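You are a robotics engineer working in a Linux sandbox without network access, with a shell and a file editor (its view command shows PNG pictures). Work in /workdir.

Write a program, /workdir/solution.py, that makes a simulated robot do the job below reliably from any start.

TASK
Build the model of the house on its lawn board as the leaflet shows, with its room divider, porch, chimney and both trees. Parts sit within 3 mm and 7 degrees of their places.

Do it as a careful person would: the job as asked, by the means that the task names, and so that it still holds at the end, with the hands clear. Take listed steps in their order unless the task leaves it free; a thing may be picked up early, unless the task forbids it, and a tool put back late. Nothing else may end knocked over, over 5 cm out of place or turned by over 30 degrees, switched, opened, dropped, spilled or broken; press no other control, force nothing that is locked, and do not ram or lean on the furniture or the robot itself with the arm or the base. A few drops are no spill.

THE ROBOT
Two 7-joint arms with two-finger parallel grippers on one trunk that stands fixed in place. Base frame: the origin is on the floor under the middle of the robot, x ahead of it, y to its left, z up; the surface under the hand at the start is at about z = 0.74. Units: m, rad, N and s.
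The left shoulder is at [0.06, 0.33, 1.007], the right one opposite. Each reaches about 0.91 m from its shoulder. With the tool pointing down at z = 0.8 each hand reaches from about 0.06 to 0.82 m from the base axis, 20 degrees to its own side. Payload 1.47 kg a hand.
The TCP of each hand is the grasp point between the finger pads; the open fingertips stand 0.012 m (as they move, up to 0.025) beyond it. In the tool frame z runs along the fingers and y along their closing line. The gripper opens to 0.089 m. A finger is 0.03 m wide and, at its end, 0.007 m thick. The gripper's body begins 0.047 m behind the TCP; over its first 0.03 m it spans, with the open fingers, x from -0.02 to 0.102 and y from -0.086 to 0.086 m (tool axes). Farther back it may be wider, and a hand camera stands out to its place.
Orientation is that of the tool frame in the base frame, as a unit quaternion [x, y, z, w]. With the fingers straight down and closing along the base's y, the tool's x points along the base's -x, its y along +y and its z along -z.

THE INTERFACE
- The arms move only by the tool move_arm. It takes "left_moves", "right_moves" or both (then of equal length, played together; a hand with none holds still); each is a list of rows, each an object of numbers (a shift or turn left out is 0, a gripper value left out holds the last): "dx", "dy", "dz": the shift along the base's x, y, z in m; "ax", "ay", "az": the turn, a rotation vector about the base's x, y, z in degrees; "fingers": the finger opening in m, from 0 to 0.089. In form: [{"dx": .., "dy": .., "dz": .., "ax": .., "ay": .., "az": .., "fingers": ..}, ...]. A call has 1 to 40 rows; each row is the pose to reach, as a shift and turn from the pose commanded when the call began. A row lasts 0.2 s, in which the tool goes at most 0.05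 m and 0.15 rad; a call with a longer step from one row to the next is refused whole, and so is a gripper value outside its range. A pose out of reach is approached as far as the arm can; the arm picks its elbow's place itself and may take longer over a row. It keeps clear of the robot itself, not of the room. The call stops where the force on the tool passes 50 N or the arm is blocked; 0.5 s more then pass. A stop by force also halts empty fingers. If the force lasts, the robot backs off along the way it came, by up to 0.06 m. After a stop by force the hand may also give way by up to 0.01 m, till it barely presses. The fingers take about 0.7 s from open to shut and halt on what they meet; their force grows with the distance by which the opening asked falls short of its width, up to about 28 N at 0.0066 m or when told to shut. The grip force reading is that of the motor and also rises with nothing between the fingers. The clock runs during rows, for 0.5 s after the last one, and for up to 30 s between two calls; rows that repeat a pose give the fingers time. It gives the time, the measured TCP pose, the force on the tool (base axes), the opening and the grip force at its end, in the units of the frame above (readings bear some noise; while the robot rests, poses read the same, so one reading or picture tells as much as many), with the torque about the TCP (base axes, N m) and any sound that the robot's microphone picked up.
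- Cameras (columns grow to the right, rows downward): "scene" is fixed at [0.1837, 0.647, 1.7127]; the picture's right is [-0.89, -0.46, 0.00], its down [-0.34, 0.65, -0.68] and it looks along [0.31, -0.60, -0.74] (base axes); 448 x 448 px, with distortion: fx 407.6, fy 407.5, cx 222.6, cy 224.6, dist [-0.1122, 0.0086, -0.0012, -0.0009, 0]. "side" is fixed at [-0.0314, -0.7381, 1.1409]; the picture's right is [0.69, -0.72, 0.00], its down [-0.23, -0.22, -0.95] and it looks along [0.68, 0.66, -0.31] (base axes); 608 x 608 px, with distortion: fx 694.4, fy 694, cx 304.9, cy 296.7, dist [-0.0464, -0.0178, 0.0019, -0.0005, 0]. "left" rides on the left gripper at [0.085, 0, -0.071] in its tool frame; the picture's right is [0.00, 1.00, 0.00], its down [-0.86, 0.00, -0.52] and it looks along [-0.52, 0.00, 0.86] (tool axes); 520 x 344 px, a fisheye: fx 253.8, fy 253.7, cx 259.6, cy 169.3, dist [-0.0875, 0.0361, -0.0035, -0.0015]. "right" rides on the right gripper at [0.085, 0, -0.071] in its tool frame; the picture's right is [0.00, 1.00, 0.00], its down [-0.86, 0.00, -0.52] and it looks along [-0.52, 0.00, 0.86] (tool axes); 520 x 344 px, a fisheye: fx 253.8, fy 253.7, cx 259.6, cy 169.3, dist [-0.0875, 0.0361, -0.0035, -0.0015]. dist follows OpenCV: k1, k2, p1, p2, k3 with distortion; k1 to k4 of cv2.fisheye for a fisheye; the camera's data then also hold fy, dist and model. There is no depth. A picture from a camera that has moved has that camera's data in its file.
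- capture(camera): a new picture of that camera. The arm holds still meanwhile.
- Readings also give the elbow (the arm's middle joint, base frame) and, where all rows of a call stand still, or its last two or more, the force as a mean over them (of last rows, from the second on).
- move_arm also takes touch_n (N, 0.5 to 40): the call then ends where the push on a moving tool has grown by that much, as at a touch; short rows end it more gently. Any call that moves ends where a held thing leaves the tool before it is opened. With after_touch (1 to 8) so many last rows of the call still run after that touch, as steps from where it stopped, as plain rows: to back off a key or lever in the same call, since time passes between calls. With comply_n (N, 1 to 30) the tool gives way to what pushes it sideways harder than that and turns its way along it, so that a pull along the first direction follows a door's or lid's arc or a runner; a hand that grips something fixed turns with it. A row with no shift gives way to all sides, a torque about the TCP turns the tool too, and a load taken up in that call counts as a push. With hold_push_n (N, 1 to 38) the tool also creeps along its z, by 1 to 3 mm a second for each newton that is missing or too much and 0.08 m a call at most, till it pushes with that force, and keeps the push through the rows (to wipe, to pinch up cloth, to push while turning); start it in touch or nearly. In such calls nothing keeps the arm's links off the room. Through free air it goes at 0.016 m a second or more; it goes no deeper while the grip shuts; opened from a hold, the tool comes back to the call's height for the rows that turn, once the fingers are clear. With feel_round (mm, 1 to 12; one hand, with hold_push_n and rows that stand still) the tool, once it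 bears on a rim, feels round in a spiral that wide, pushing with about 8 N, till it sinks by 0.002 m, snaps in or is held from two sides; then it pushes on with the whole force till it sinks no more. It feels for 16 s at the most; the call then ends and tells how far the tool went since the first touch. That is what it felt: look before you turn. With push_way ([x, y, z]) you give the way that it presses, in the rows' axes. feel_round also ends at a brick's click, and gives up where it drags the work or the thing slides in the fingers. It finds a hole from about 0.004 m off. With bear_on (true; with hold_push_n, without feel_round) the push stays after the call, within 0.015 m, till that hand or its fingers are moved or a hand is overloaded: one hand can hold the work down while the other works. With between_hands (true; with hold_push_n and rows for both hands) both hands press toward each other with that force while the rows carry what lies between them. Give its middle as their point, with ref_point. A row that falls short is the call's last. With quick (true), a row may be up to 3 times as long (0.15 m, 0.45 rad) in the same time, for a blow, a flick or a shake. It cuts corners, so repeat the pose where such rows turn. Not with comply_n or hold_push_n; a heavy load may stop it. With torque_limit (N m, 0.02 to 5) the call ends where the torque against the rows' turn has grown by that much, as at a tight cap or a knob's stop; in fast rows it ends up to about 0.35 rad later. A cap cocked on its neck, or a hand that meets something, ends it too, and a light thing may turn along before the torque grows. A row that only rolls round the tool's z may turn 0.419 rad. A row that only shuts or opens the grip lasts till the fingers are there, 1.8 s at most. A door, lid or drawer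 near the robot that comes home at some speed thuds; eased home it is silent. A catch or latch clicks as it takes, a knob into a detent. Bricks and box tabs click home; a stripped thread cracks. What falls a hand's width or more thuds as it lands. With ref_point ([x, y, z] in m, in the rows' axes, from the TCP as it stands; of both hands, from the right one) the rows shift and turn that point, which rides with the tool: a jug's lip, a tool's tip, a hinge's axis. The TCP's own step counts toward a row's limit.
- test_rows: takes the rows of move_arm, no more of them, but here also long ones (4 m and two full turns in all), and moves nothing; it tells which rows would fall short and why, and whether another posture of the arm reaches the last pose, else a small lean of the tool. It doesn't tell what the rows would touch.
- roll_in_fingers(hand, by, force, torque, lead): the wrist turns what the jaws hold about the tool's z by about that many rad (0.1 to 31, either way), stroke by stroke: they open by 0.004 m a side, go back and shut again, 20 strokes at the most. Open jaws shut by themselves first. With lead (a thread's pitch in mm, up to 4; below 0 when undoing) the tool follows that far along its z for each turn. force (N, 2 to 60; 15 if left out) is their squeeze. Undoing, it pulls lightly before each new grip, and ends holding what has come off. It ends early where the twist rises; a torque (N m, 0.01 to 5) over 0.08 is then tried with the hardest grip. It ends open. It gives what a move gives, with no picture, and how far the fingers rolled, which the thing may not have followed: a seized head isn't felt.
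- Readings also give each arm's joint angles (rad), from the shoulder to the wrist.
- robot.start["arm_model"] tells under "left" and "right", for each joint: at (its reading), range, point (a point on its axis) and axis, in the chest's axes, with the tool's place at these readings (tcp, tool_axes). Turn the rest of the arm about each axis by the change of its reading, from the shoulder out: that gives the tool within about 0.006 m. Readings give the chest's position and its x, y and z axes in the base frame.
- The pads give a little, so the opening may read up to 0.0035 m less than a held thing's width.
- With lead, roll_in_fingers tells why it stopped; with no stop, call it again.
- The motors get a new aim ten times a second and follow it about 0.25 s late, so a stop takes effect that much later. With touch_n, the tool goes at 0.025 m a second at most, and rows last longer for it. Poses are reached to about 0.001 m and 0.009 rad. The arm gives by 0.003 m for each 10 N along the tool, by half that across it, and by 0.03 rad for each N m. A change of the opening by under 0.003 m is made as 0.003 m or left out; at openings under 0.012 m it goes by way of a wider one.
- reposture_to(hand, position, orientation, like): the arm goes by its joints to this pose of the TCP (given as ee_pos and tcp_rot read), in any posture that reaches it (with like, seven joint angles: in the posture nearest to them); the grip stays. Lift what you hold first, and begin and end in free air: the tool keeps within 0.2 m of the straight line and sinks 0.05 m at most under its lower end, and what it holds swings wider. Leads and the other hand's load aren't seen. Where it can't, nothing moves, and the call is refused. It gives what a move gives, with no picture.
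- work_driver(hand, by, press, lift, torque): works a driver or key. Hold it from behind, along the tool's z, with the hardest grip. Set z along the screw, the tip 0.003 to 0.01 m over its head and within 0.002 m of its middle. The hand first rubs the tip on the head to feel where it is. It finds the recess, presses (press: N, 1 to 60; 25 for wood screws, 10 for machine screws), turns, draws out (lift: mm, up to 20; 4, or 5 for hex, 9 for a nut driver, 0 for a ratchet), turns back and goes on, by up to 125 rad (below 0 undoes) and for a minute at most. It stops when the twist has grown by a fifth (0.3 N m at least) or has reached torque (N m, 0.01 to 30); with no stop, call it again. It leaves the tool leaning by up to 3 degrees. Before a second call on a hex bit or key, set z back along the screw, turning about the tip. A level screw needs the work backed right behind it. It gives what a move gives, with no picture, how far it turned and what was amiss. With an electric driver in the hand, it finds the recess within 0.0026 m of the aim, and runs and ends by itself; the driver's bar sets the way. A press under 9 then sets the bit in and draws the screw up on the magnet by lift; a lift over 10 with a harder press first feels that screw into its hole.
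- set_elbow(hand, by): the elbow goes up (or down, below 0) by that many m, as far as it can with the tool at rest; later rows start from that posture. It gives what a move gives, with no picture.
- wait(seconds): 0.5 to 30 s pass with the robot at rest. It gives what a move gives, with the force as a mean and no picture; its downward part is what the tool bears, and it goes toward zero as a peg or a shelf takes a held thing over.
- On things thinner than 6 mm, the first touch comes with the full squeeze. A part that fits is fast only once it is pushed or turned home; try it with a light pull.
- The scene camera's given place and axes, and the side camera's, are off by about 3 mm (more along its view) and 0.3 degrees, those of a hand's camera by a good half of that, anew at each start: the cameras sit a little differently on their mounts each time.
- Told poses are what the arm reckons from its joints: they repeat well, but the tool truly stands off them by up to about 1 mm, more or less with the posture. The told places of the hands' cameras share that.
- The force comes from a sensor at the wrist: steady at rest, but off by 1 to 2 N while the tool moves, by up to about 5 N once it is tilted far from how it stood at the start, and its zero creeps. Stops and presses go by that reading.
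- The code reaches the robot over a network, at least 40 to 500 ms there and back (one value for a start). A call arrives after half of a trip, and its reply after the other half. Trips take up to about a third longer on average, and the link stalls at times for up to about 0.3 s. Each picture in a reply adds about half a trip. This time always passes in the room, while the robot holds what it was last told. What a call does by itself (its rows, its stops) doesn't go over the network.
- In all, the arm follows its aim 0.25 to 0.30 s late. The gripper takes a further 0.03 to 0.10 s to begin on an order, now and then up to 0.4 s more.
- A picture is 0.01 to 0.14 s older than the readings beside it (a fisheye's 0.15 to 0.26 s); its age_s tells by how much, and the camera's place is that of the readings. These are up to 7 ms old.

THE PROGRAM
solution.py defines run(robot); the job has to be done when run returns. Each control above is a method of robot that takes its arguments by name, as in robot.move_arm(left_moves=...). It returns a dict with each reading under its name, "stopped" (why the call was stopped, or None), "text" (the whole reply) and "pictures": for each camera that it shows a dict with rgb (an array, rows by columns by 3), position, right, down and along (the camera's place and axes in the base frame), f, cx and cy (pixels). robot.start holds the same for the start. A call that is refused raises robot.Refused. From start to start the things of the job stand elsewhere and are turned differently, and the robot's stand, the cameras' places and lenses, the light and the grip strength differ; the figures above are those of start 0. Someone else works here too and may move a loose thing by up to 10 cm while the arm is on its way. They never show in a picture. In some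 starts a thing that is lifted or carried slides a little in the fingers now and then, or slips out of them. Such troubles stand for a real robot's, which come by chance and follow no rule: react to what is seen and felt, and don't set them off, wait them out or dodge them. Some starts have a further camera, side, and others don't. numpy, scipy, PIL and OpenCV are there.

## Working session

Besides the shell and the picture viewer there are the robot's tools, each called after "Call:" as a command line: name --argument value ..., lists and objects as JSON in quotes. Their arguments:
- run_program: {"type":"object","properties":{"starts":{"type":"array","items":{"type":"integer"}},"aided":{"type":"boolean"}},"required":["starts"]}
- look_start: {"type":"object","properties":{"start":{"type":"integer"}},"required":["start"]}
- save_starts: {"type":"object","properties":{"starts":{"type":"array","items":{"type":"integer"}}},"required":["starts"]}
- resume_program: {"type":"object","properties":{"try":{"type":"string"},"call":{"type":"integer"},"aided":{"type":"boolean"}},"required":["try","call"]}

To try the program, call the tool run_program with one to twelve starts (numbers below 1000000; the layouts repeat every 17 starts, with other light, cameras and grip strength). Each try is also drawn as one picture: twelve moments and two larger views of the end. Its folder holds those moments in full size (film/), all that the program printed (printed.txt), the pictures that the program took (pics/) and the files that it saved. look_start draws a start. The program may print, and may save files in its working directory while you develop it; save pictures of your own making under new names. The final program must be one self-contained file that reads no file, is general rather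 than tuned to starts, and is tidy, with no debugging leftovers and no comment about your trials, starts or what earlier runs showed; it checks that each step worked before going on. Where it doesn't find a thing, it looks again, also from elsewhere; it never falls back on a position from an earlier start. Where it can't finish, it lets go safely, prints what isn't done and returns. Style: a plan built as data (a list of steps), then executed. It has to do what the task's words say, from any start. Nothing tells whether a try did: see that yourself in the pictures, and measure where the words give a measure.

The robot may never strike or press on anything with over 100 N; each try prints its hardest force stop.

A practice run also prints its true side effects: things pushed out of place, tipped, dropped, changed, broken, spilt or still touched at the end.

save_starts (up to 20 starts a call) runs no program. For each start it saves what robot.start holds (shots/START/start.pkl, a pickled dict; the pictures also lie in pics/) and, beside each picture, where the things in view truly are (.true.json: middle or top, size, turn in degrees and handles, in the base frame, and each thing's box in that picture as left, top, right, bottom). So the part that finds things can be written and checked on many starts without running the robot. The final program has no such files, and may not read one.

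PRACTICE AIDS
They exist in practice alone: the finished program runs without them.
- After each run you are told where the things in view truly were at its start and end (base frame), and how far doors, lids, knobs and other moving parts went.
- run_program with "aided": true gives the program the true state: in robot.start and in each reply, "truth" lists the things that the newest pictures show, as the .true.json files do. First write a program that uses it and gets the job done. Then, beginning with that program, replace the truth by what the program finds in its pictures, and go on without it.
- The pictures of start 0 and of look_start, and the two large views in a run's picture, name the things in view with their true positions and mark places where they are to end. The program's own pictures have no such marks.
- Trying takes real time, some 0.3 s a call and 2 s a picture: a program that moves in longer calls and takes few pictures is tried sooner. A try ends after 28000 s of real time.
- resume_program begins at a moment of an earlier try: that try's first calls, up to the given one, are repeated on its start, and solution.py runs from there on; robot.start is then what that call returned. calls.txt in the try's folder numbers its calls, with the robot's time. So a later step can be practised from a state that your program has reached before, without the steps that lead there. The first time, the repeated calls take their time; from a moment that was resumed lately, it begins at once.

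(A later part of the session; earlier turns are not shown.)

Call:
run_program --starts '[0,1,2,3,4,5]' --aided true

```text
start 0: the program ran to its end; ended at 32 s after 20 calls; force stops 0; side effects: none; picture: runs/006_start0/film.png
truly, at the start (base frame, m): room divider middle [0.603, 0.296, 0.784], turned -92.0 degrees; doorway wall middle [0.647, 0.295, 0.788], turned -92.0 degrees; window wall middle [0.691, 0.293, 0.788], turned -92.0 degrees; gable wall middle [0.735, 0.291, 0.806], turned -92.0 degrees; gable wall middle [0.779, 0.289, 0.806], turned -92.0 degrees; model door middle [0.482, -0.214, 0.777], turned -90.0 degrees; porch column middle [0.482, -0.27, 0.782], turned -90.0 degrees; porch column middle [0.482, -0.326, 0.782], turned -90.0 degrees; model fir middle [0.441, -0.135, 0.755], turned -34.0 degrees; model maple middle [0.464, -0.421, 0.772], turned 47.0 degrees; model chimney middle [0.538, -0.326, 0.818], turned -90.0 degrees; porch canopy middle [0.476, 0.026, 0.745], turned -96.0 degrees; model roof middle [0.682, -0.34, 0.771], turned 111.0 degrees; small parts holder middle [0.51, -0.27, 0.749], turned -90.0 degrees; lawn board middle [0.63, 0.0, 0.75], turned -90.0 degrees
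truly, at the end (base frame, m): room divider middle [0.603, 0.296, 0.784], turned -92.0 degrees; doorway wall middle [0.647, 0.295, 0.788], turned -92.0 degrees; window wall middle [0.691, 0.293, 0.788], turned -92.0 degrees; gable wall middle [0.735, 0.291, 0.806], turned -92.0 degrees; gable wall middle [0.779, 0.289, 0.806], turned -92.0 degrees; model door middle [0.482, -0.214, 0.777], turned -90.0 degrees; porch column middle [0.482, -0.27, 0.782], turned -90.0 degrees; porch column middle [0.482, -0.326, 0.782], turned -90.0 degrees; model fir middle [0.441, -0.135, 0.755], turned -34.0 degrees; model maple middle [0.464, -0.421, 0.772], turned 47.0 degrees; model chimney middle [0.538, -0.326, 0.818], turned -90.0 degrees; porch canopy middle [0.476, 0.026, 0.745], turned -96.0 degrees; model roof middle [0.682, -0.34, 0.771], turned 111.0 degrees; small parts holder middle [0.51, -0.27, 0.749], turned -90.0 degrees
jump left [0.42 0.38 1.02] err [-0.1  0.2 -0.4] [0.05 0.25 0.13] q0 [-0.414, 0.133, -0.229, 1.735, 0.03, 1.279, 2.491] like [ 0.59 -0.49 -0.6   2.26 -0.28  1.3  -2.5 ] 0.0 got [0.592, -0.485, -0.604, 2.26, -0.279, 1.304, -2.496] dt 6.5 []
jump right [ 0.42 -0.38  1.02] err [-0.5  0.   0.2] [ 0.22 -0.06 -0.02] q0 [1.595, -0.761, -0.983, 2.089, -0.611, 1.543, -2.354] like [ 0.59 -0.49 -0.6   2.26 -0.28  1.3  -2.5 ] 0.0 got [0.576, -0.485, -0.593, 2.264, -0.272, 1.299, -2.505] dt 2.1 []
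go left [0.42 0.38 1.02] err mm [-0.1  0.2 -0.3] deg [0.08 0.14 0.27] F [0.1, 0.0, 0.1] M [-0.01, 0.02, 0.0] w 0.0887 0.0 t 9.7 []
go left [0.62 0.36 1.02] err mm [ 0.3 -0.2 -0.3] deg [-0.14  0.09  0.18] F [-0.2, 0.0, -0.3] M [-0.02, -0.02, 0.01] w 0.0887 0.0 t 12.2 []
go left [0.62 0.1  1.02] err mm [-0.1 -0.1 -0.2] deg [0.23 0.11 0.23] F [0.2, 0.1, 0.0] M [-0.01, 0.03, -0.01] w 0.0887 0.0 t 14.9 []
go left [0.42 0.1  1.02] err mm [-0.3 -0.2 -0.4] deg [ 0.11  0.   -0.34] F [-0.1, 0.5, 0.0] M [-0.08, -0.01, 0.0] w 0.0887 0.1 t 17.2 []
go left [0.36 0.36 1.05] err mm [-0.2  0.  -0.2] deg [ 0.03 -0.11 -0.09] F [0.1, 0.0, 0.2] M [0.0, 0.02, 0.0] w 0.0887 0.0 t 19.8 []
go right [ 0.42 -0.38  1.02] err mm [-0.2 -0.2  0. ] deg [ 0.11 -0.03  0.09] F [-0.2, 0.1, -0.1] M [-0.01, -0.03, 0.0] w 0.0887 0.2 t 21.0 []
go right [ 0.62 -0.36  1.02] err mm [0.6 0.4 0.6] deg [ 0.02  0.11 -0.29] F [-0.2, -0.1, 0.1] M [0.01, -0.02, -0.01] w 0.0887 0.1 t 23.4 []
go right [ 0.62 -0.1   1.02] err mm [-0.1  0.5 -0.2] deg [ 0.    0.   -0.23] F [-0.1, 0.0, 0.3] M [0.01, -0.01, 0.0] w 0.0887 0.1 t 26.2 []
go right [ 0.42 -0.1   1.02] err mm [-0.3 -0.2 -0.6] deg [-0.11 -0.11 -0.23] F [-0.2, -0.2, -0.2] M [0.03, -0.02, 0.0] w 0.0887 0.1 t 28.5 []
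go right [ 0.36 -0.36  1.05] err mm [ 0.7  0.2 -0.1] deg [ 0.19 -0.17  0.2 ] F [0.1, 0.0, 0.0] M [0.01, 0.02, 0.0] w 0.0887 0.1 t 31.7 []

start 1: the program ran to its end; ended at 32 s after 20 calls; force stops 0; side effects: none; picture: runs/006_start1/film.png
truly, at the start (base frame, m): room divider middle [0.631, 0.398, 0.784], turned -73.0 degrees; doorway wall middle [0.673, 0.411, 0.788], turned -73.0 degrees; window wall middle [0.715, 0.424, 0.788], turned -73.0 degrees; gable wall middle [0.757, 0.437, 0.806], turned -73.0 degrees; gable wall middle [0.799, 0.45, 0.806], turned -73.0 degrees; model door middle [0.529, -0.135, 0.777], turned -98.0 degrees; porch column middle [0.522, -0.191, 0.782], turned -98.0 degrees; porch column middle [0.514, -0.246, 0.782], turned -98.0 degrees; model fir middle [0.508, 0.151, 0.765], turned -34.0 degrees; model maple middle [0.614, -0.138, 0.772], turned -164.0 degrees; model chimney middle [0.57, -0.254, 0.818], turned -98.0 degrees; porch canopy middle [0.519, 0.153, 0.745], turned -103.0 degrees; model roof middle [0.751, -0.282, 0.771], turned 0.0 degrees; small parts holder middle [0.55, -0.195, 0.749], turned -98.0 degrees
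truly, at the end (base frame, m): room divider middle [0.631, 0.398, 0.784], turned -73.0 degrees; doorway wall middle [0.673, 0.411, 0.788], turned -73.0 degrees; window wall middle [0.715, 0.424, 0.788], turned -73.0 degrees; gable wall middle [0.757, 0.437, 0.806], turned -73.0 degrees; gable wall middle [0.799, 0.45, 0.806], turned -73.0 degrees; model door middle [0.529, -0.135, 0.777], turned -98.0 degrees; porch column middle [0.522, -0.191, 0.782], turned -98.0 degrees; porch column middle [0.514, -0.246, 0.782], turned -98.0 degrees; model fir middle [0.508, 0.151, 0.765], turned -34.0 degrees; model maple middle [0.614, -0.138, 0.772], turned -164.0 degrees; model chimney middle [0.57, -0.254, 0.818], turned -98.0 degrees; porch canopy middle [0.519, 0.153, 0.745], turned -103.0 degrees; model roof middle [0.751, -0.282, 0.771], turned 0.0 degrees; small parts holder middle [0.55, -0.195, 0.749], turned -98.0 degrees
jump left [0.42 0.38 1.02] err [ 0.  -0.3 -0.1] [0.11 0.03 0.13] q0 [-0.979, -0.267, 0.127, 2.014, 0.033, 1.395, 2.278] like [ 0.59 -0.49 -0.6   2.26 -0.28  1.3  -2.5 ] 0.0 got [0.56, -0.476, -0.579, 2.262, -0.264, 1.299, -2.51] dt 6.2 []
jump right [ 0.42 -0.38  1.02] err [-0.4 -0.1  0.1] [ 0.33 -0.09 -0.02] q0 [1.482, -0.414, -0.871, 1.997, -0.318, 1.426, -2.438] like [ 0.59 -0.48 -0.6   2.26 -0.28  1.3  -2.5 ] 0.0 got [0.574, -0.483, -0.593, 2.262, -0.267, 1.299, -2.508] dt 2.1 []
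go left [0.42 0.38 1.02] err mm [-0.1 -0.1  0. ] deg [0.   0.   0.16] F [-0.1, -0.2, -0.3] M [0.04, -0.01, 0.0] w 0.0888 0.0 t 9.4 []
go left [0.62 0.36 1.02] err mm [ 0.4 -0.2 -0.2] deg [ 0.2   0.16 -0.04] F [-0.1, 0.1, 0.0] M [-0.02, -0.02, 0.0] w 0.0888 0.0 t 12.0 []
go left [0.62 0.1  1.02] err mm [-0.1 -0.3 -0.6] deg [-0.23 -0.11  0.  ] F [0.1, 0.0, 0.0] M [0.0, 0.01, 0.0] w 0.0888 0.0 t 14.8 []
go left [0.42 0.1  1.02] err mm [-0.6 -0.2 -0.6] deg [ 0.11 -0.11  0.  ] F [0.0, 0.1, -0.1] M [-0.02, -0.01, 0.0] w 0.0888 0.1 t 17.0 []
go left [0.36 0.36 1.05] err mm [-0.1 -0.3 -0.2] deg [0.05 0.25 0.02] F [-0.3, -0.1, 0.0] M [0.01, -0.05, 0.0] w 0.0888 0.2 t 20.3 []
go right [ 0.42 -0.38  1.02] err mm [-0.2 -0.2  0.1] deg [ 0.22 -0.06 -0.02] F [0.1, 0.6, 0.4] M [-0.1, 0.0, -0.02] w 0.0888 0.0 t 21.4 []
go right [ 0.62 -0.36  1.02] err mm [0.1 0.5 0.1] deg [-0.11  0.02 -0.07] F [-0.1, 0.2, -0.4] M [-0.04, -0.03, -0.01] w 0.0888 0.0 t 23.9 []
go right [ 0.62 -0.1   1.02] err mm [-0.1  0.4 -0.1] deg [-0.23 -0.11 -0.23] F [0.0, 0.3, 0.1] M [-0.05, -0.01, 0.0] w 0.0888 0.1 t 26.6 []
go right [ 0.42 -0.1   1.02] err mm [-0.5 -0.3 -0.6] deg [-0.11 -0.23 -0.23] F [0.2, -0.1, 0.2] M [0.0, 0.03, -0.02] w 0.0888 0.0 t 29.0 []
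go right [ 0.36 -0.36  1.05] err mm [-0.4 -0.8  0.4] deg [0.25 0.05 0.2 ] F [0.0, -0.1, 0.1] M [-0.01, 0.01, 0.0] w 0.0888 0.0 t 31.5 []

start 2: the program ran to its end; ended at 25 s after 20 calls; force stops 0; side effects: none; picture: runs/006_start2/film.png
truly, at the start (base frame, m): room divider middle [0.629, 0.394, 0.784], turned -120.0 degrees; doorway wall middle [0.667, 0.372, 0.788], turned -120.0 degrees; window wall middle [0.705, 0.35, 0.788], turned -120.0 degrees; gable wall middle [0.743, 0.328, 0.806], turned -120.0 degrees; gable wall middle [0.781, 0.306, 0.806], turned -120.0 degrees; model door middle [0.544, -0.145, 0.777], turned -89.0 degrees; porch column middle [0.544, -0.201, 0.782], turned -89.0 degrees; porch column middle [0.545, -0.257, 0.782], turned -89.0 degrees; model fir middle [0.521, -0.03, 0.765], turned 173.0 degrees; model maple middle [0.515, -0.39, 0.772], turned 32.0 degrees; model chimney middle [0.601, -0.257, 0.818], turned -89.0 degrees; porch canopy middle [0.52, -0.038, 0.745], turned -116.0 degrees; model roof middle [0.739, -0.332, 0.771], turned -100.0 degrees; small parts holder middle [0.572, -0.201, 0.749], turned -89.0 degrees; lawn board middle [0.68, 0.05, 0.75], turned -90.0 degrees; wall holder middle [0.705, 0.35, 0.749], turned -120.0 degrees
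truly, at the end (base frame, m): room divider middle [0.629, 0.394, 0.784], turned -120.0 degrees; doorway wall middle [0.667, 0.372, 0.788], turned -120.0 degrees; window wall middle [0.705, 0.35, 0.788], turned -120.0 degrees; gable wall middle [0.743, 0.328, 0.806], turned -120.0 degrees; gable wall middle [0.781, 0.306, 0.806], turned -120.0 degrees; model door middle [0.544, -0.145, 0.777], turned -89.0 degrees; porch column middle [0.544, -0.201, 0.782], turned -89.0 degrees; porch column middle [0.545, -0.257, 0.782], turned -89.0 degrees; model fir middle [0.521, -0.03, 0.765], turned 173.0 degrees; model maple middle [0.515, -0.39, 0.772], turned 32.0 degrees; model chimney middle [0.601, -0.257, 0.818], turned -89.0 degrees; porch canopy middle [0.52, -0.038, 0.745], turned -116.0 degrees; model roof middle [0.739, -0.332, 0.771], turned -100.0 degrees; small parts holder middle [0.572, -0.201, 0.749], turned -89.0 degrees
jump left [0.42 0.38 1.02] err [ 0.1  1.1 -0.1] [-0.39  0.13 -0.09] q0 [0.689, -0.19, -0.23, 2.182, -0.049, 1.145, -2.66] like [ 0.59 -0.49 -0.6   2.26 -0.28  1.3  -2.5 ] 0.0 got [0.579, -0.48, -0.6, 2.258, -0.267, 1.3, -2.513] dt 1.3 []
jump right [ 0.42 -0.38  1.02] err [-0.1  0.2  0.3] [-0.11  0.03 -0.02] q0 [1.457, -0.48, -0.866, 2.086, -0.367, 1.393, -2.421] like [ 0.59 -0.48 -0.6   2.26 -0.28  1.3  -2.5 ] 0.0 got [0.579, -0.482, -0.593, 2.262, -0.274, 1.3, -2.503] dt 2.0 []
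go left [0.42 0.38 1.02] err mm [-0.4  0.1 -0.2] deg [-0.08 -0.14 -0.09] F [0.1, 0.2, -0.5] M [-0.03, 0.0, 0.0] w 0.0888 0.2 t 4.4 []
go left [0.62 0.36 1.02] err mm [ 0.7 -0.2  0.2] deg [0.09 0.14 0.18] F [0.0, -0.2, -0.1] M [0.03, 0.0, -0.01] w 0.0888 0.0 t 6.8 []
go left [0.62 0.1  1.02] err mm [-0.2 -0.5 -0.4] deg [ 0.11  0.11 -0.11] F [-0.3, 0.2, -0.2] M [-0.03, -0.04, 0.0] w 0.0888 0.0 t 9.5 []
go left [0.42 0.1  1.02] err mm [-0.6  0.4  0. ] deg [0.11 0.   0.  ] F [-0.2, 0.0, 0.0] M [-0.01, -0.03, -0.01] w 0.0888 0.0 t 11.8 []
go left [0.36 0.36 1.05] err mm [-0.2  0.4 -0.2] deg [-0.33 -0.09  0.13] F [0.7, -0.1, 0.0] M [0.01, 0.1, 0.0] w 0.0888 0.0 t 14.2 []
go right [ 0.42 -0.38  1.02] err mm [-0.2  0.1  0.3] deg [ 0.    0.   -0.02] F [-0.2, 0.2, -0.1] M [-0.04, -0.03, -0.01] w 0.0888 0.1 t 15.3 []
go right [ 0.62 -0.36  1.02] err mm [0.1 0.2 0.1] deg [-0.02 -0.11 -0.29] F [-0.2, -0.1, 0.0] M [0.02, -0.04, 0.0] w 0.0888 0.0 t 17.8 []
go right [ 0.62 -0.1   1.02] err mm [-0.1 -0.1 -0.3] deg [-0.11 -0.11 -0.23] F [0.0, -0.1, -0.2] M [0.01, -0.01, 0.0] w 0.0888 0.0 t 20.5 []
go right [ 0.42 -0.1   1.02] err mm [-0.9 -0.2 -0.8] deg [-0.11  0.    0.11] F [-0.3, 0.0, -0.2] M [0.0, -0.05, 0.0] w 0.0888 0.0 t 22.8 []
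go right [ 0.36 -0.36  1.05] err mm [-0.3 -0.3  0. ] deg [-0.11  0.03  0.2 ] F [-0.1, 0.2, 0.0] M [-0.03, 0.0, 0.0] w 0.0888 0.1 t 25.3 []

start 3: the program ran to its end; ended at 29 s after 20 calls; force stops 0; side effects: none; picture: runs/006_start3/film.png
truly, at the start (base frame, m): room divider middle [0.659, 0.25, 0.784], turned -86.0 degrees; doorway wall middle [0.703, 0.253, 0.788], turned -86.0 degrees; window wall middle [0.747, 0.256, 0.788], turned -86.0 degrees; gable wall middle [0.791, 0.259, 0.806], turned -86.0 degrees; gable wall middle [0.835, 0.261, 0.806], turned -86.0 degrees; model door middle [0.476, -0.264, 0.777], turned -95.0 degrees; porch column middle [0.471, -0.32, 0.782], turned -95.0 degrees; porch column middle [0.466, -0.376, 0.782], turned -95.0 degrees; model fir middle [0.464, 0.025, 0.755], turned 6.0 degrees; model maple middle [0.48, -0.081, 0.782], turned -83.0 degrees; model chimney middle [0.522, -0.381, 0.818], turned -95.0 degrees; porch canopy middle [0.47, -0.107, 0.745], turned -97.0 degrees; model roof middle [0.657, -0.404, 0.771], turned -97.0 degrees; small parts holder middle [0.499, -0.322, 0.749], turned -95.0 degrees; lawn board middle [0.63, -0.05, 0.75], turned -90.0 degrees
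truly, at the end (base frame, m): room divider middle [0.659, 0.25, 0.784], turned -86.0 degrees; doorway wall middle [0.703, 0.253, 0.788], turned -86.0 degrees; window wall middle [0.747, 0.256, 0.788], turned -86.0 degrees; gable wall middle [0.791, 0.259, 0.806], turned -86.0 degrees; gable wall middle [0.835, 0.261, 0.806], turned -86.0 degrees; model door middle [0.476, -0.264, 0.777], turned -95.0 degrees; porch column middle [0.471, -0.32, 0.782], turned -95.0 degrees; porch column middle [0.466, -0.376, 0.782], turned -95.0 degrees; model fir middle [0.464, 0.025, 0.755], turned 6.0 degrees; model maple middle [0.48, -0.081, 0.782], turned -83.0 degrees; model chimney middle [0.522, -0.381, 0.818], turned -95.0 degrees; porch canopy middle [0.47, -0.107, 0.745], turned -97.0 degrees; model roof middle [0.657, -0.404, 0.771], turned -97.0 degrees; small parts holder middle [0.499, -0.322, 0.749], turned -95.0 degrees
jump left [0.42 0.38 1.02] err [0.  0.2 0.3] [0.11 0.03 0.27] q0 [-0.604, 0.138, -0.056, 1.792, 0.009, 1.21, 2.478] like [ 0.59 -0.49 -0.6   2.26 -0.28  1.3  -2.5 ] 0.0 got [0.578, -0.483, -0.593, 2.262, -0.274, 1.3, -2.499] dt 6.4 []
jump right [ 0.42 -0.38  1.02] err [-0.6 -0.2 -0.3] [ 0.08 -0.14 -0.27] q0 [1.417, -0.499, -0.864, 2.175, -0.384, 1.325, -2.426] like [ 0.59 -0.49 -0.6   2.26 -0.28  1.3  -2.5 ] 0.0 got [0.578, -0.487, -0.593, 2.265, -0.276, 1.297, -2.499] dt 1.8 []
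go left [0.42 0.38 1.02] err mm [0.1 0.2 0.2] deg [0.11 0.03 0.27] F [0.2, 0.1, 0.1] M [-0.03, 0.02, 0.01] w 0.0888 0.1 t 9.3 []
go left [0.62 0.36 1.02] err mm [ 0.5 -0.5 -0.1] deg [-0.14  0.09  0.07] F [0.0, 0.0, -0.1] M [-0.02, 0.0, 0.01] w 0.0888 0.1 t 11.6 []
go left [0.62 0.1  1.02] err mm [ 0.  -0.4 -0.2] deg [0.34 0.   0.  ] F [0.3, 0.3, -0.1] M [-0.03, 0.04, 0.01] w 0.0888 0.1 t 14.0 []
go left [0.42 0.1  1.02] err mm [-0.1  0.   0. ] deg [ 0.23 -0.11  0.  ] F [0.1, 0.2, 0.1] M [-0.03, 0.03, 0.02] w 0.0888 0.1 t 16.0 []
go left [0.36 0.36 1.05] err mm [-0.1  0.1 -0.5] deg [-0.03  0.11 -0.09] F [0.2, -0.1, 0.4] M [0.01, 0.02, 0.0] w 0.0888 0.0 t 18.3 []
go right [ 0.42 -0.38  1.02] err mm [-0.2  0.  -0.1] deg [-0.03 -0.11 -0.27] F [0.1, -0.2, 0.1] M [0.03, 0.02, 0.0] w 0.0888 0.1 t 19.4 []
go right [ 0.62 -0.36  1.02] err mm [0.3 0.2 0.1] deg [-0.22  0.05 -0.07] F [0.0, -0.1, -0.3] M [0.02, -0.01, 0.01] w 0.0888 0.1 t 21.5 []
go right [ 0.62 -0.1   1.02] err mm [-0.7  0.1 -0.2] deg [-0.34 -0.23  0.11] F [0.0, 0.0, 0.0] M [0.0, -0.01, -0.01] w 0.0888 0.0 t 24.1 []
go right [ 0.42 -0.1   1.02] err mm [-0.4  0.7 -0.3] deg [0.11 0.   0.  ] F [0.1, 0.0, 0.0] M [0.01, 0.02, 0.01] w 0.0888 0.0 t 26.1 []
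go right [ 0.36 -0.36  1.05] err mm [ 0.6  0.2 -0.4] deg [ 0.11 -0.03 -0.02] F [0.0, 0.0, 0.2] M [0.0, -0.01, 0.0] w 0.0888 0.1 t 29.0 []

start 4: the program ran to its end; ended at 31 s after 20 calls; force stops 0; side effects: none; picture: runs/006_start4/film.png
truly, at the start (base frame, m): room divider middle [0.688, 0.281, 0.784], turned -86.0 degrees; doorway wall middle [0.732, 0.284, 0.788], turned -86.0 degrees; window wall middle [0.776, 0.287, 0.788], turned -86.0 degrees; gable wall middle [0.82, 0.29, 0.806], turned -86.0 degrees; gable wall middle [0.864, 0.293, 0.806], turned -86.0 degrees; model door middle [0.532, -0.214, 0.777], turned -90.0 degrees; porch column middle [0.532, -0.27, 0.782], turned -90.0 degrees; porch column middle [0.532, -0.326, 0.782], turned -90.0 degrees; model fir middle [0.556, 0.039, 0.755], turned 8.0 degrees; model maple middle [0.468, -0.327, 0.772], turned 37.0 degrees; model chimney middle [0.588, -0.326, 0.818], turned -90.0 degrees; porch canopy middle [0.517, 0.139, 0.745], turned 68.0 degrees; model roof middle [0.73, -0.299, 0.771], turned -93.0 degrees; small parts holder middle [0.56, -0.27, 0.749], turned -90.0 degrees; lawn board middle [0.68, 0.0, 0.75], turned -90.0 degrees
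truly, at the end (base frame, m): room divider middle [0.688, 0.281, 0.784], turned -86.0 degrees; doorway wall middle [0.732, 0.284, 0.788], turned -86.0 degrees; window wall middle [0.776, 0.287, 0.788], turned -86.0 degrees; gable wall middle [0.82, 0.29, 0.806], turned -86.0 degrees; gable wall middle [0.864, 0.293, 0.806], turned -86.0 degrees; model door middle [0.532, -0.214, 0.777], turned -90.0 degrees; porch column middle [0.532, -0.27, 0.782], turned -90.0 degrees; porch column middle [0.532, -0.326, 0.782], turned -90.0 degrees; model fir middle [0.556, 0.039, 0.755], turned 8.0 degrees; model maple middle [0.468, -0.327, 0.772], turned 37.0 degrees; model chimney middle [0.588, -0.326, 0.818], turned -90.0 degrees; porch canopy middle [0.517, 0.139, 0.745], turned 68.0 degrees; model roof middle [0.73, -0.299, 0.771], turned -93.0 degrees; small parts holder middle [0.56, -0.27, 0.749], turned -90.0 degrees
jump left [0.42 0.38 1.02] err [ 0.   0.3 -0.1] [ 0.06 -0.22  0.13] q0 [-0.616, 0.138, -0.054, 1.787, 0.009, 1.216, 2.468] like [ 0.59 -0.49 -0.6   2.26 -0.28  1.3  -2.5 ] 0.0 got [0.567, -0.483, -0.585, 2.267, -0.272, 1.293, -2.503] dt 6.5 []
jump right [ 0.42 -0.38  1.02] err [-0.5 -0.3 -0.3] [ 0.    0.   -0.16] q0 [1.429, -0.457, -0.862, 2.124, -0.349, 1.342, -2.438] like [ 0.59 -0.49 -0.6   2.26 -0.28  1.3  -2.5 ] 0.0 got [0.576, -0.483, -0.593, 2.264, -0.272, 1.299, -2.501] dt 1.8 []
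go left [0.42 0.38 1.02] err mm [ 0.   0.2 -0.1] deg [ 0.06 -0.22  0.27] F [-0.1, 0.1, -0.1] M [-0.01, -0.01, -0.01] w 0.0887 0.0 t 9.4 []
go left [0.62 0.36 1.02] err mm [ 0.5  0.2 -0.5] deg [ 0.14 -0.09  0.07] F [-0.6, 0.2, 0.1] M [-0.03, -0.08, -0.01] w 0.0887 0.0 t 11.8 []
go left [0.62 0.1  1.02] err mm [-0.5 -0.5 -0.2] deg [0.23 0.   0.11] F [0.0, -0.1, -0.1] M [0.01, 0.0, -0.01] w 0.0887 0.0 t 14.4 []
go left [0.42 0.1  1.02] err mm [-0.2  0.  -0.4] deg [ 0.23 -0.11  0.23] F [0.0, -0.2, -0.3] M [0.04, 0.0, 0.0] w 0.0887 0.0 t 16.5 []
go left [0.36 0.36 1.05] err mm [ 0.5 -0.7 -0.1] deg [-0.14  0.08  0.13] F [-0.3, 0.2, -0.1] M [-0.02, -0.04, 0.0] w 0.0887 0.0 t 19.7 []
go right [ 0.42 -0.38  1.02] err mm [0.1 0.1 0.2] deg [-0.11  0.03 -0.13] F [0.0, -0.1, 0.1] M [0.01, -0.01, 0.0] w 0.0887 0.1 t 20.8 []
go right [ 0.62 -0.36  1.02] err mm [0.1 0.1 0. ] deg [-0.22  0.05 -0.29] F [0.1, 0.1, 0.0] M [-0.02, 0.01, -0.01] w 0.0887 0.1 t 23.3 []
go right [ 0.62 -0.1   1.02] err mm [-0.3  0.3 -0.3] deg [-0.23 -0.11 -0.23] F [-0.2, 0.0, 0.1] M [0.0, -0.04, 0.0] w 0.0887 0.0 t 25.9 []
go right [ 0.42 -0.1   1.02] err mm [-0.6 -0.1  0.1] deg [0.23 0.   0.11] F [0.0, 0.1, 0.0] M [-0.01, 0.01, -0.01] w 0.0887 0.1 t 28.0 []
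go right [ 0.36 -0.36  1.05] err mm [ 0.4  0.8 -0.2] deg [-0.25 -0.05 -0.27] F [-0.4, -0.1, 0.1] M [0.02, -0.06, 0.0] w 0.0887 0.1 t 31.2 []

start 5: the program ran to its end; ended at 26 s after 20 calls; force stops 0; side effects: none; picture: runs/006_start5/film.png
truly, at the start (base frame, m): room divider middle [0.694, 0.403, 0.784], turned -124.0 degrees; doorway wall middle [0.731, 0.379, 0.788], turned -124.0 degrees; window wall middle [0.767, 0.354, 0.788], turned -124.0 degrees; gable wall middle [0.803, 0.329, 0.806], turned -124.0 degrees; gable wall middle [0.84, 0.304, 0.806], turned -124.0 degrees; model door middle [0.524, -0.155, 0.777], turned -91.0 degrees; porch column middle [0.522, -0.211, 0.782], turned -91.0 degrees; porch column middle [0.521, -0.266, 0.782], turned -91.0 degrees; model fir middle [0.553, -0.375, 0.755], turned -23.0 degrees; model maple middle [0.53, 0.062, 0.772], turned 138.0 degrees; model chimney middle [0.577, -0.268, 0.818], turned -91.0 degrees; porch canopy middle [0.522, -0.064, 0.745], turned 111.0 degrees; model roof middle [0.728, -0.295, 0.771], turned -116.0 degrees; small parts holder middle [0.55, -0.211, 0.749], turned -91.0 degrees; lawn board middle [0.68, 0.05, 0.75], turned -90.0 degrees
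truly, at the end (base frame, m): room divider middle [0.694, 0.403, 0.784], turned -124.0 degrees; doorway wall middle [0.731, 0.379, 0.788], turned -124.0 degrees; window wall middle [0.767, 0.354, 0.788], turned -124.0 degrees; gable wall middle [0.803, 0.329, 0.806], turned -124.0 degrees; gable wall middle [0.84, 0.304, 0.806], turned -124.0 degrees; model door middle [0.524, -0.155, 0.777], turned -91.0 degrees; porch column middle [0.522, -0.211, 0.782], turned -91.0 degrees; porch column middle [0.521, -0.266, 0.782], turned -91.0 degrees; model fir middle [0.553, -0.375, 0.755], turned -23.0 degrees; model maple middle [0.53, 0.062, 0.772], turned 138.0 degrees; model chimney middle [0.577, -0.268, 0.818], turned -91.0 degrees; porch canopy middle [0.522, -0.064, 0.745], turned 111.0 degrees; model roof middle [0.728, -0.295, 0.771], turned -116.0 degrees; small parts holder middle [0.55, -0.211, 0.749], turned -91.0 degrees
jump left [0.42 0.38 1.02] err [ 0.  -0.2  0.1] [-0.14  0.08 -0.09] q0 [1.051, -0.555, -0.574, 2.101, -0.291, 1.524, -2.581] like [ 0.59 -0.49 -0.6   2.26 -0.28  1.3  -2.5 ] 0.0 got [0.581, -0.483, -0.595, 2.262, -0.272, 1.3, -2.506] dt 1.4 []
jump right [ 0.42 -0.38  1.02] err [ 0.6  0.4 -0.3] [-0.03 -0.11 -0.02] q0 [0.796, -0.152, -0.284, 1.976, -0.044, 1.312, -2.616] like [ 0.59 -0.49 -0.6   2.26 -0.28  1.3  -2.5 ] 0.0 got [0.576, -0.48, -0.592, 2.262, -0.271, 1.297, -2.503] dt 2.1 []
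go left [0.42 0.38 1.02] err mm [ 0.1 -0.4  0.3] deg [ 0.   0.  -0.2] F [-0.3, -0.1, 0.1] M [0.03, -0.03, 0.0] w 0.0887 0.0 t 4.6 []
go left [0.62 0.36 1.02] err mm [ 0.3 -0.3  0.1] deg [0.06 0.25 0.07] F [0.2, 0.2, 0.3] M [-0.03, 0.03, 0.0] w 0.0887 0.2 t 7.0 []
go left [0.62 0.1  1.02] err mm [-0.4 -0.3 -0.1] deg [0.11 0.   0.  ] F [0.3, 0.2, 0.1] M [-0.04, 0.04, 0.0] w 0.0887 0.1 t 9.7 []
go left [0.42 0.1  1.02] err mm [-0.9  0.  -0.9] deg [ 0.23 -0.11  0.  ] F [0.0, -0.4, 0.2] M [0.07, 0.01, 0.0] w 0.0887 0.0 t 11.8 []
go left [0.36 0.36 1.05] err mm [-0.2  0.5  0. ] deg [-0.3  -0.2   0.13] F [0.2, -0.3, 0.1] M [0.04, 0.03, -0.01] w 0.0887 0.0 t 14.2 []
go right [ 0.42 -0.38  1.02] err mm [ 0.1  0.  -0.1] deg [-0.03 -0.11 -0.02] F [-0.2, -0.3, 0.0] M [0.03, -0.02, 0.01] w 0.0887 0.1 t 16.0 []
go right [ 0.62 -0.36  1.02] err mm [ 0.4 -0.6 -0.2] deg [-0.02 -0.11  0.04] F [-0.2, -0.2, -0.2] M [0.02, -0.04, -0.01] w 0.0887 0.0 t 18.4 []
go right [ 0.62 -0.1   1.02] err mm [0.  0.7 0.3] deg [-0.11  0.   -0.23] F [-0.4, -0.2, 0.0] M [0.02, -0.06, -0.01] w 0.0887 0.0 t 21.1 []
go right [ 0.42 -0.1   1.02] err mm [-0.1  0.   0.2] deg [-0.11  0.   -0.23] F [0.1, 0.2, 0.0] M [-0.04, 0.01, 0.0] w 0.0887 0.0 t 23.2 []
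go right [ 0.36 -0.36  1.05] err mm [-0.3 -0.2 -0.2] deg [ 0.3  -0.2   0.09] F [0.3, 0.3, 0.0] M [-0.04, 0.05, 0.01] w 0.0887 0.1 t 25.5 []
```

```bash
cd /workdir; ls; ls dev runs view | head -120; cat dev/exlib.py; cat dev/kin.py; cat dev/geo.py
```

```text
dev
pics
runs
shots
solution.py
start0
view
dev:
ex1.py
ex2.py
ex3.py
ex4.py
ex5.py
exlib.py
geo.py
kin.py
mont.py
rot.py
summ.py
t1.py
t2.py

runs:
002_start0
003_start0
004_start0
005_start0
006_start0
006_start1
006_start2
006_start3
006_start4
006_start5

view:
a.png
b.png
import numpy as np, pickle, time, cv2
from scipy.spatial.transform import Rotation as Rot
np.set_printoptions(precision=4,suppress=True,linewidth=200)
DOWN=np.diag([-1.,1,-1])
def Rz(d): return Rot.from_euler('z',d,degrees=True).as_matrix()
def Ry(d): return Rot.from_euler('y',d,degrees=True).as_matrix()
def Rx(d): return Rot.from_euler('x',d,degrees=True).as_matrix()
class A:
    def __init__(s,robot):
        s.r=robot; s.last=robot.start; s.n=0; s.log=[]
        s.cmd={h:s.pose(h) for h in ('left','right')}
    def pose(s,h):
        return np.array(s.last[h+'_ee_pos']),Rot.from_quat(s.last[h+'_tcp_rot']).as_matrix()
    def rows(s,h,p,R=None,f=None,step=0.04,ast=0.13):
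        p0,R0=s.cmd[h]
        d=np.array(p)-p0
        w=np.zeros(3) if R is None else Rot.from_matrix(R@R0.T).as_rotvec()
        n=int(max(1,np.ceil(np.linalg.norm(d)/step),np.ceil(np.linalg.norm(w)/ast)))
        rows=[]
        for i in range(1,n+1):
            a=i/n
            r=dict(zip(['dx','dy','dz','ax','ay','az'],map(float,list(d*a)+list(np.degrees(w*a)))))
            if f is not None: r['fingers']=f
            rows.append(r)
        return rows
    def go(s,h,p=None,R=None,f=None,step=0.04,hold=0,**k):
        if p is None: p=s.cmd[h][0]
        if R is None: R=s.cmd[h][1]
        rows=s.rows(h,p,R,f,step)
        rows=rows+[rows[-1]]*hold
        s.last=s.r.move_arm(**{h+'_moves':rows[:40]},**k)
        q,Q=s.pose(h)
        extra=[l for l in s.last['text'].split('\n') if not l.startswith(('time_s','left_','right_','chest')) and 'joints allow' not in l]
        print('go',h,np.array(p),'err mm',np.round((q-p)*1000,1),'deg',np.round(Rot.from_matrix(Q@R.T).as_rotvec(degrees=True),2),'F',s.last[h+'_wrist_force'],'M',s.last[h+'_moment'],'w',s.last[h+'_grip_width'],s.last[h+'_grip_force'],'t',s.last['time_s'],[e[:150] for e in extra])
        s.cmd[h]=(np.array(p,float),R) if not (s.last['stopped'] or any('reach' in e for e in extra)) else (q,Q)
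        return s.last
    def by(s,h,d,**k): return s.go(h,s.cmd[h][0]+np.array(d),**k)
    def snap(s,c,name):
        r=s.r.capture(camera=c)
        pickle.dump({'pic':r['pictures'][c],'last':{k:v for k,v in s.last.items() if k!='pictures'},'rep':{k:v for k,v in r.items() if k!='pictures'}},open(name+'.pkl','wb'))
        cv2.imwrite(name+'.png',r['pictures'][c]['rgb'][...,::-1])
        return r
    def truth(s,c='side',names=None):
        r=s.r.capture(camera=c)
        for t in r.get('truth',[]):
            if names is None or any(n in t['name'] for n in names): print('   truth',t['name'],t['centre'],t['yaw'],t['tilt'],t['foot_top_z'])
def rotm(w):
    return Rot.from_rotvec(w).as_matrix()
class Kin:
    def __init__(s,start,h):
        m=start['arm_model'][h];C=np.array(start['chest axes']).T;c=np.array(start['chest position'])
        s.at=np.array(m['at']);s.lim=np.array(m['range']);s.sg=1 if h=='right' else -1
        s.pt=np.array(m['point'])@C.T+c;s.ax=np.array(m['axis'])@C.T;s.ax/=np.linalg.norm(s.ax,axis=1)[:,None]
        s.p=C@m['tcp']+c;s.R=C@np.array(m['tool_axes']).T
    def fk(s,q):
        R=np.eye(3);t=np.zeros(3);P=[];A=[]
        for i in range(7):
            P.append(R@s.pt[i]+t);A.append(R@s.ax[i])
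            r=rotm(s.ax[i]*(q[i]-s.at[i]))
            t=t+R@(s.pt[i]-r@s.pt[i]);R=R@r
        return R@s.p+t,R@s.R,np.array(P),np.array(A)
    def ik(s,p,R,q,it=40):
        q=np.array(q,float)
        for _ in range(it):
            a,B,P,A=s.fk(q)
            e=np.r_[p-a,0.3*Rot.from_matrix(R@B.T).as_rotvec()]
            if np.linalg.norm(e)<1e-4: break
            J=np.r_[np.cross(A,a-P).T,0.3*A.T]
            d=J.T@np.linalg.solve(J@J.T+1e-4*np.eye(6),e)
            q=np.clip(q+d*min(1,0.4/abs(d).max()),s.lim[:,0],s.lim[:,1])
        return q,np.linalg.norm(e)
    def best(s,p,R):
        az=np.arctan2(p[1]-s.pt[0][1],p[0]-s.pt[0][0])*s.sg
        c=[]
        for j7 in (-2.3,0,2.3):
          for j3 in (0,-0.6,0.6):
            q,e=s.ik(p,R,[az-j3,0.5,j3,1.4,0,1.2,j7])
            c.append((e*1000+q[2]**2+q[4]**2*.3+max(0,abs(q[6])-2.7)*10,list(q),e))
        return min(c)[1:]
def jump(s,h,p,R):
    if not hasattr(s,'kin'): s.kin={x:Kin(s.r.start if 'arm_model' in s.r.start else pickle.load(open('/workdir/shots/0/start.pkl','rb')),x) for x in ('left','right')}
    q,e=s.kin[h].best(np.array(p),R)
    t=s.last['time_s'];q0=s.last[h+'_joint angles']
    s.last=s.r.reposture_to(hand=h,position=[float(x) for x in p],orientation=[float(x) for x in Rot.from_matrix(R).as_quat()],like=[float(x) for x in q])
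    P,Q=s.pose(h)
    extra=[l for l in s.last['text'].split('\n') if not l.startswith(('time_s','left_','right_','chest')) and 'joints allow' not in l]
    print('jump',h,np.array(p),'err',np.round((P-p)*1000,1),np.round(Rot.from_matrix(Q@R.T).as_rotvec(degrees=True),2),'q0',q0,'like',np.round(q,2),round(e,4),'got',s.last[h+'_joint angles'],'dt',round(s.last['time_s']-t,1),extra)
    s.cmd[h]=(np.array(p,float),R)
A.jump=jump
import numpy as np
from scipy.spatial.transform import Rotation as Rot
def rotm(w):
    t=np.linalg.norm(w)
    if t<1e-12: return np.eye(3)
    k=np.asarray(w)/t;K=np.array([[0,-k[2],k[1]],[k[2],0,-k[0]],[-k[1],k[0],0]])
    return np.eye(3)+np.sin(t)*K+(1-np.cos(t))*K@K
class Kin:
    def __init__(s,start,h):
        m=start['arm_model'][h];C=np.array(start['chest axes']).T;c=np.array(start['chest position'])
        s.at=np.array(m['at']);s.lim=np.array(m['range'])
        s.pt=np.array(m['point'])@C.T+c;s.ax=np.array(m['axis'])@C.T;s.ax/=np.linalg.norm(s.ax,axis=1)[:,None]
        s.p=C@m['tcp']+c;s.R=C@np.array(m['tool_axes']).T
    def fk(s,q):
        R=np.eye(3);t=np.zeros(3);P=[];A=[]
        for i in range(7):
            P.append(R@s.pt[i]+t);A.append(R@s.ax[i])
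            r=rotm(s.ax[i]*(q[i]-s.at[i]))
            t=t+R@(s.pt[i]-r@s.pt[i]);R=R@r
        return R@s.p+t,R@s.R,np.array(P),np.array(A)
    def ik(s,p,R,q,it=30):
        q=np.array(q,float)
        for _ in range(it):
            a,B,P,A=s.fk(q)
            e=np.r_[p-a,0.3*Rot.from_matrix(R@B.T).as_rotvec()]
            if np.linalg.norm(e)<1e-4: break
            J=np.r_[np.cross(A,a-P).T,0.3*A.T]
            d=J.T@np.linalg.solve(J@J.T+1e-4*np.eye(6),e)
            q=np.clip(q+d*min(1,0.4/abs(d).max()),s.lim[:,0],s.lim[:,1])
        return q,np.linalg.norm(e)
import numpy as np, cv2, pickle, json
def project(pic,P):
    P=np.asarray(P,float)
    R=np.array([pic['right'],pic['down'],pic['along']])
    c=(P-pic['position'])@R.T
    d=pic['dist']
    if pic['model']=='fisheye':
        r=np.hypot(c[...,0],c[...,1])+1e-12
        t=np.arctan2(r,c[...,2]);t2=t*t
        s=t*(1+t2*(d[0]+t2*(d[1]+t2*(d[2]+t2*d[3]))))/r
        x,y=c[...,0]*s,c[...,1]*s
    else:
        a,b=c[...,0]/c[...,2],c[...,1]/c[...,2];r2=a*a+b*b
        k=1+r2*(d[0]+r2*(d[1]+r2*d[4]))
        x=a*k+2*d[2]*a*b+d[3]*(r2+2*a*a);y=b*k+d[2]*(r2+2*b*b)+2*d[3]*a*b
    return np.stack([x*pic['f']+pic['cx'],y*pic['fy']+pic['cy']],-1)
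def plane(pic,o,u,v,ur,vr,res,grid=None):
    """picture on the plane o+a*u+b*v; columns a, rows b (top = vr[1])"""
    a=np.arange(ur[0],ur[1],res)+res/2;b=np.arange(vr[1],vr[0],-res)-res/2
    P=np.asarray(o)+a[None,:,None]*np.asarray(u,float)+b[:,None,None]*np.asarray(v,float)
    m=project(pic,P).astype(np.float32)
    im=cv2.remap(pic['rgb'][...,::-1].copy(),m[...,0],m[...,1],cv2.INTER_CUBIC)
    if grid:
        for g in np.arange(np.ceil(ur[0]/grid)*grid,ur[1],grid):
            x=int(round((g-ur[0])/res));im[:,x:x+1]=im[:,x:x+1]*0.6+np.array([255,255,0])*0.4
            cv2.putText(im,'%d'%round(g*1000),(x+2,12),0,0.4,(255,255,255),1)
        for g in np.arange(np.ceil(vr[0]/grid)*grid,vr[1],grid):
            y=int(round((vr[1]-g)/res));im[y:y+1]=im[y:y+1]*0.6+np.array([255,255,0])*0.4
            cv2.putText(im,'%d'%round(g*1000),(2,y-2),0,0.4,(255,255,255),1)
    return im
def load(f): return pickle.load(open(f,'rb'))['pic']
```

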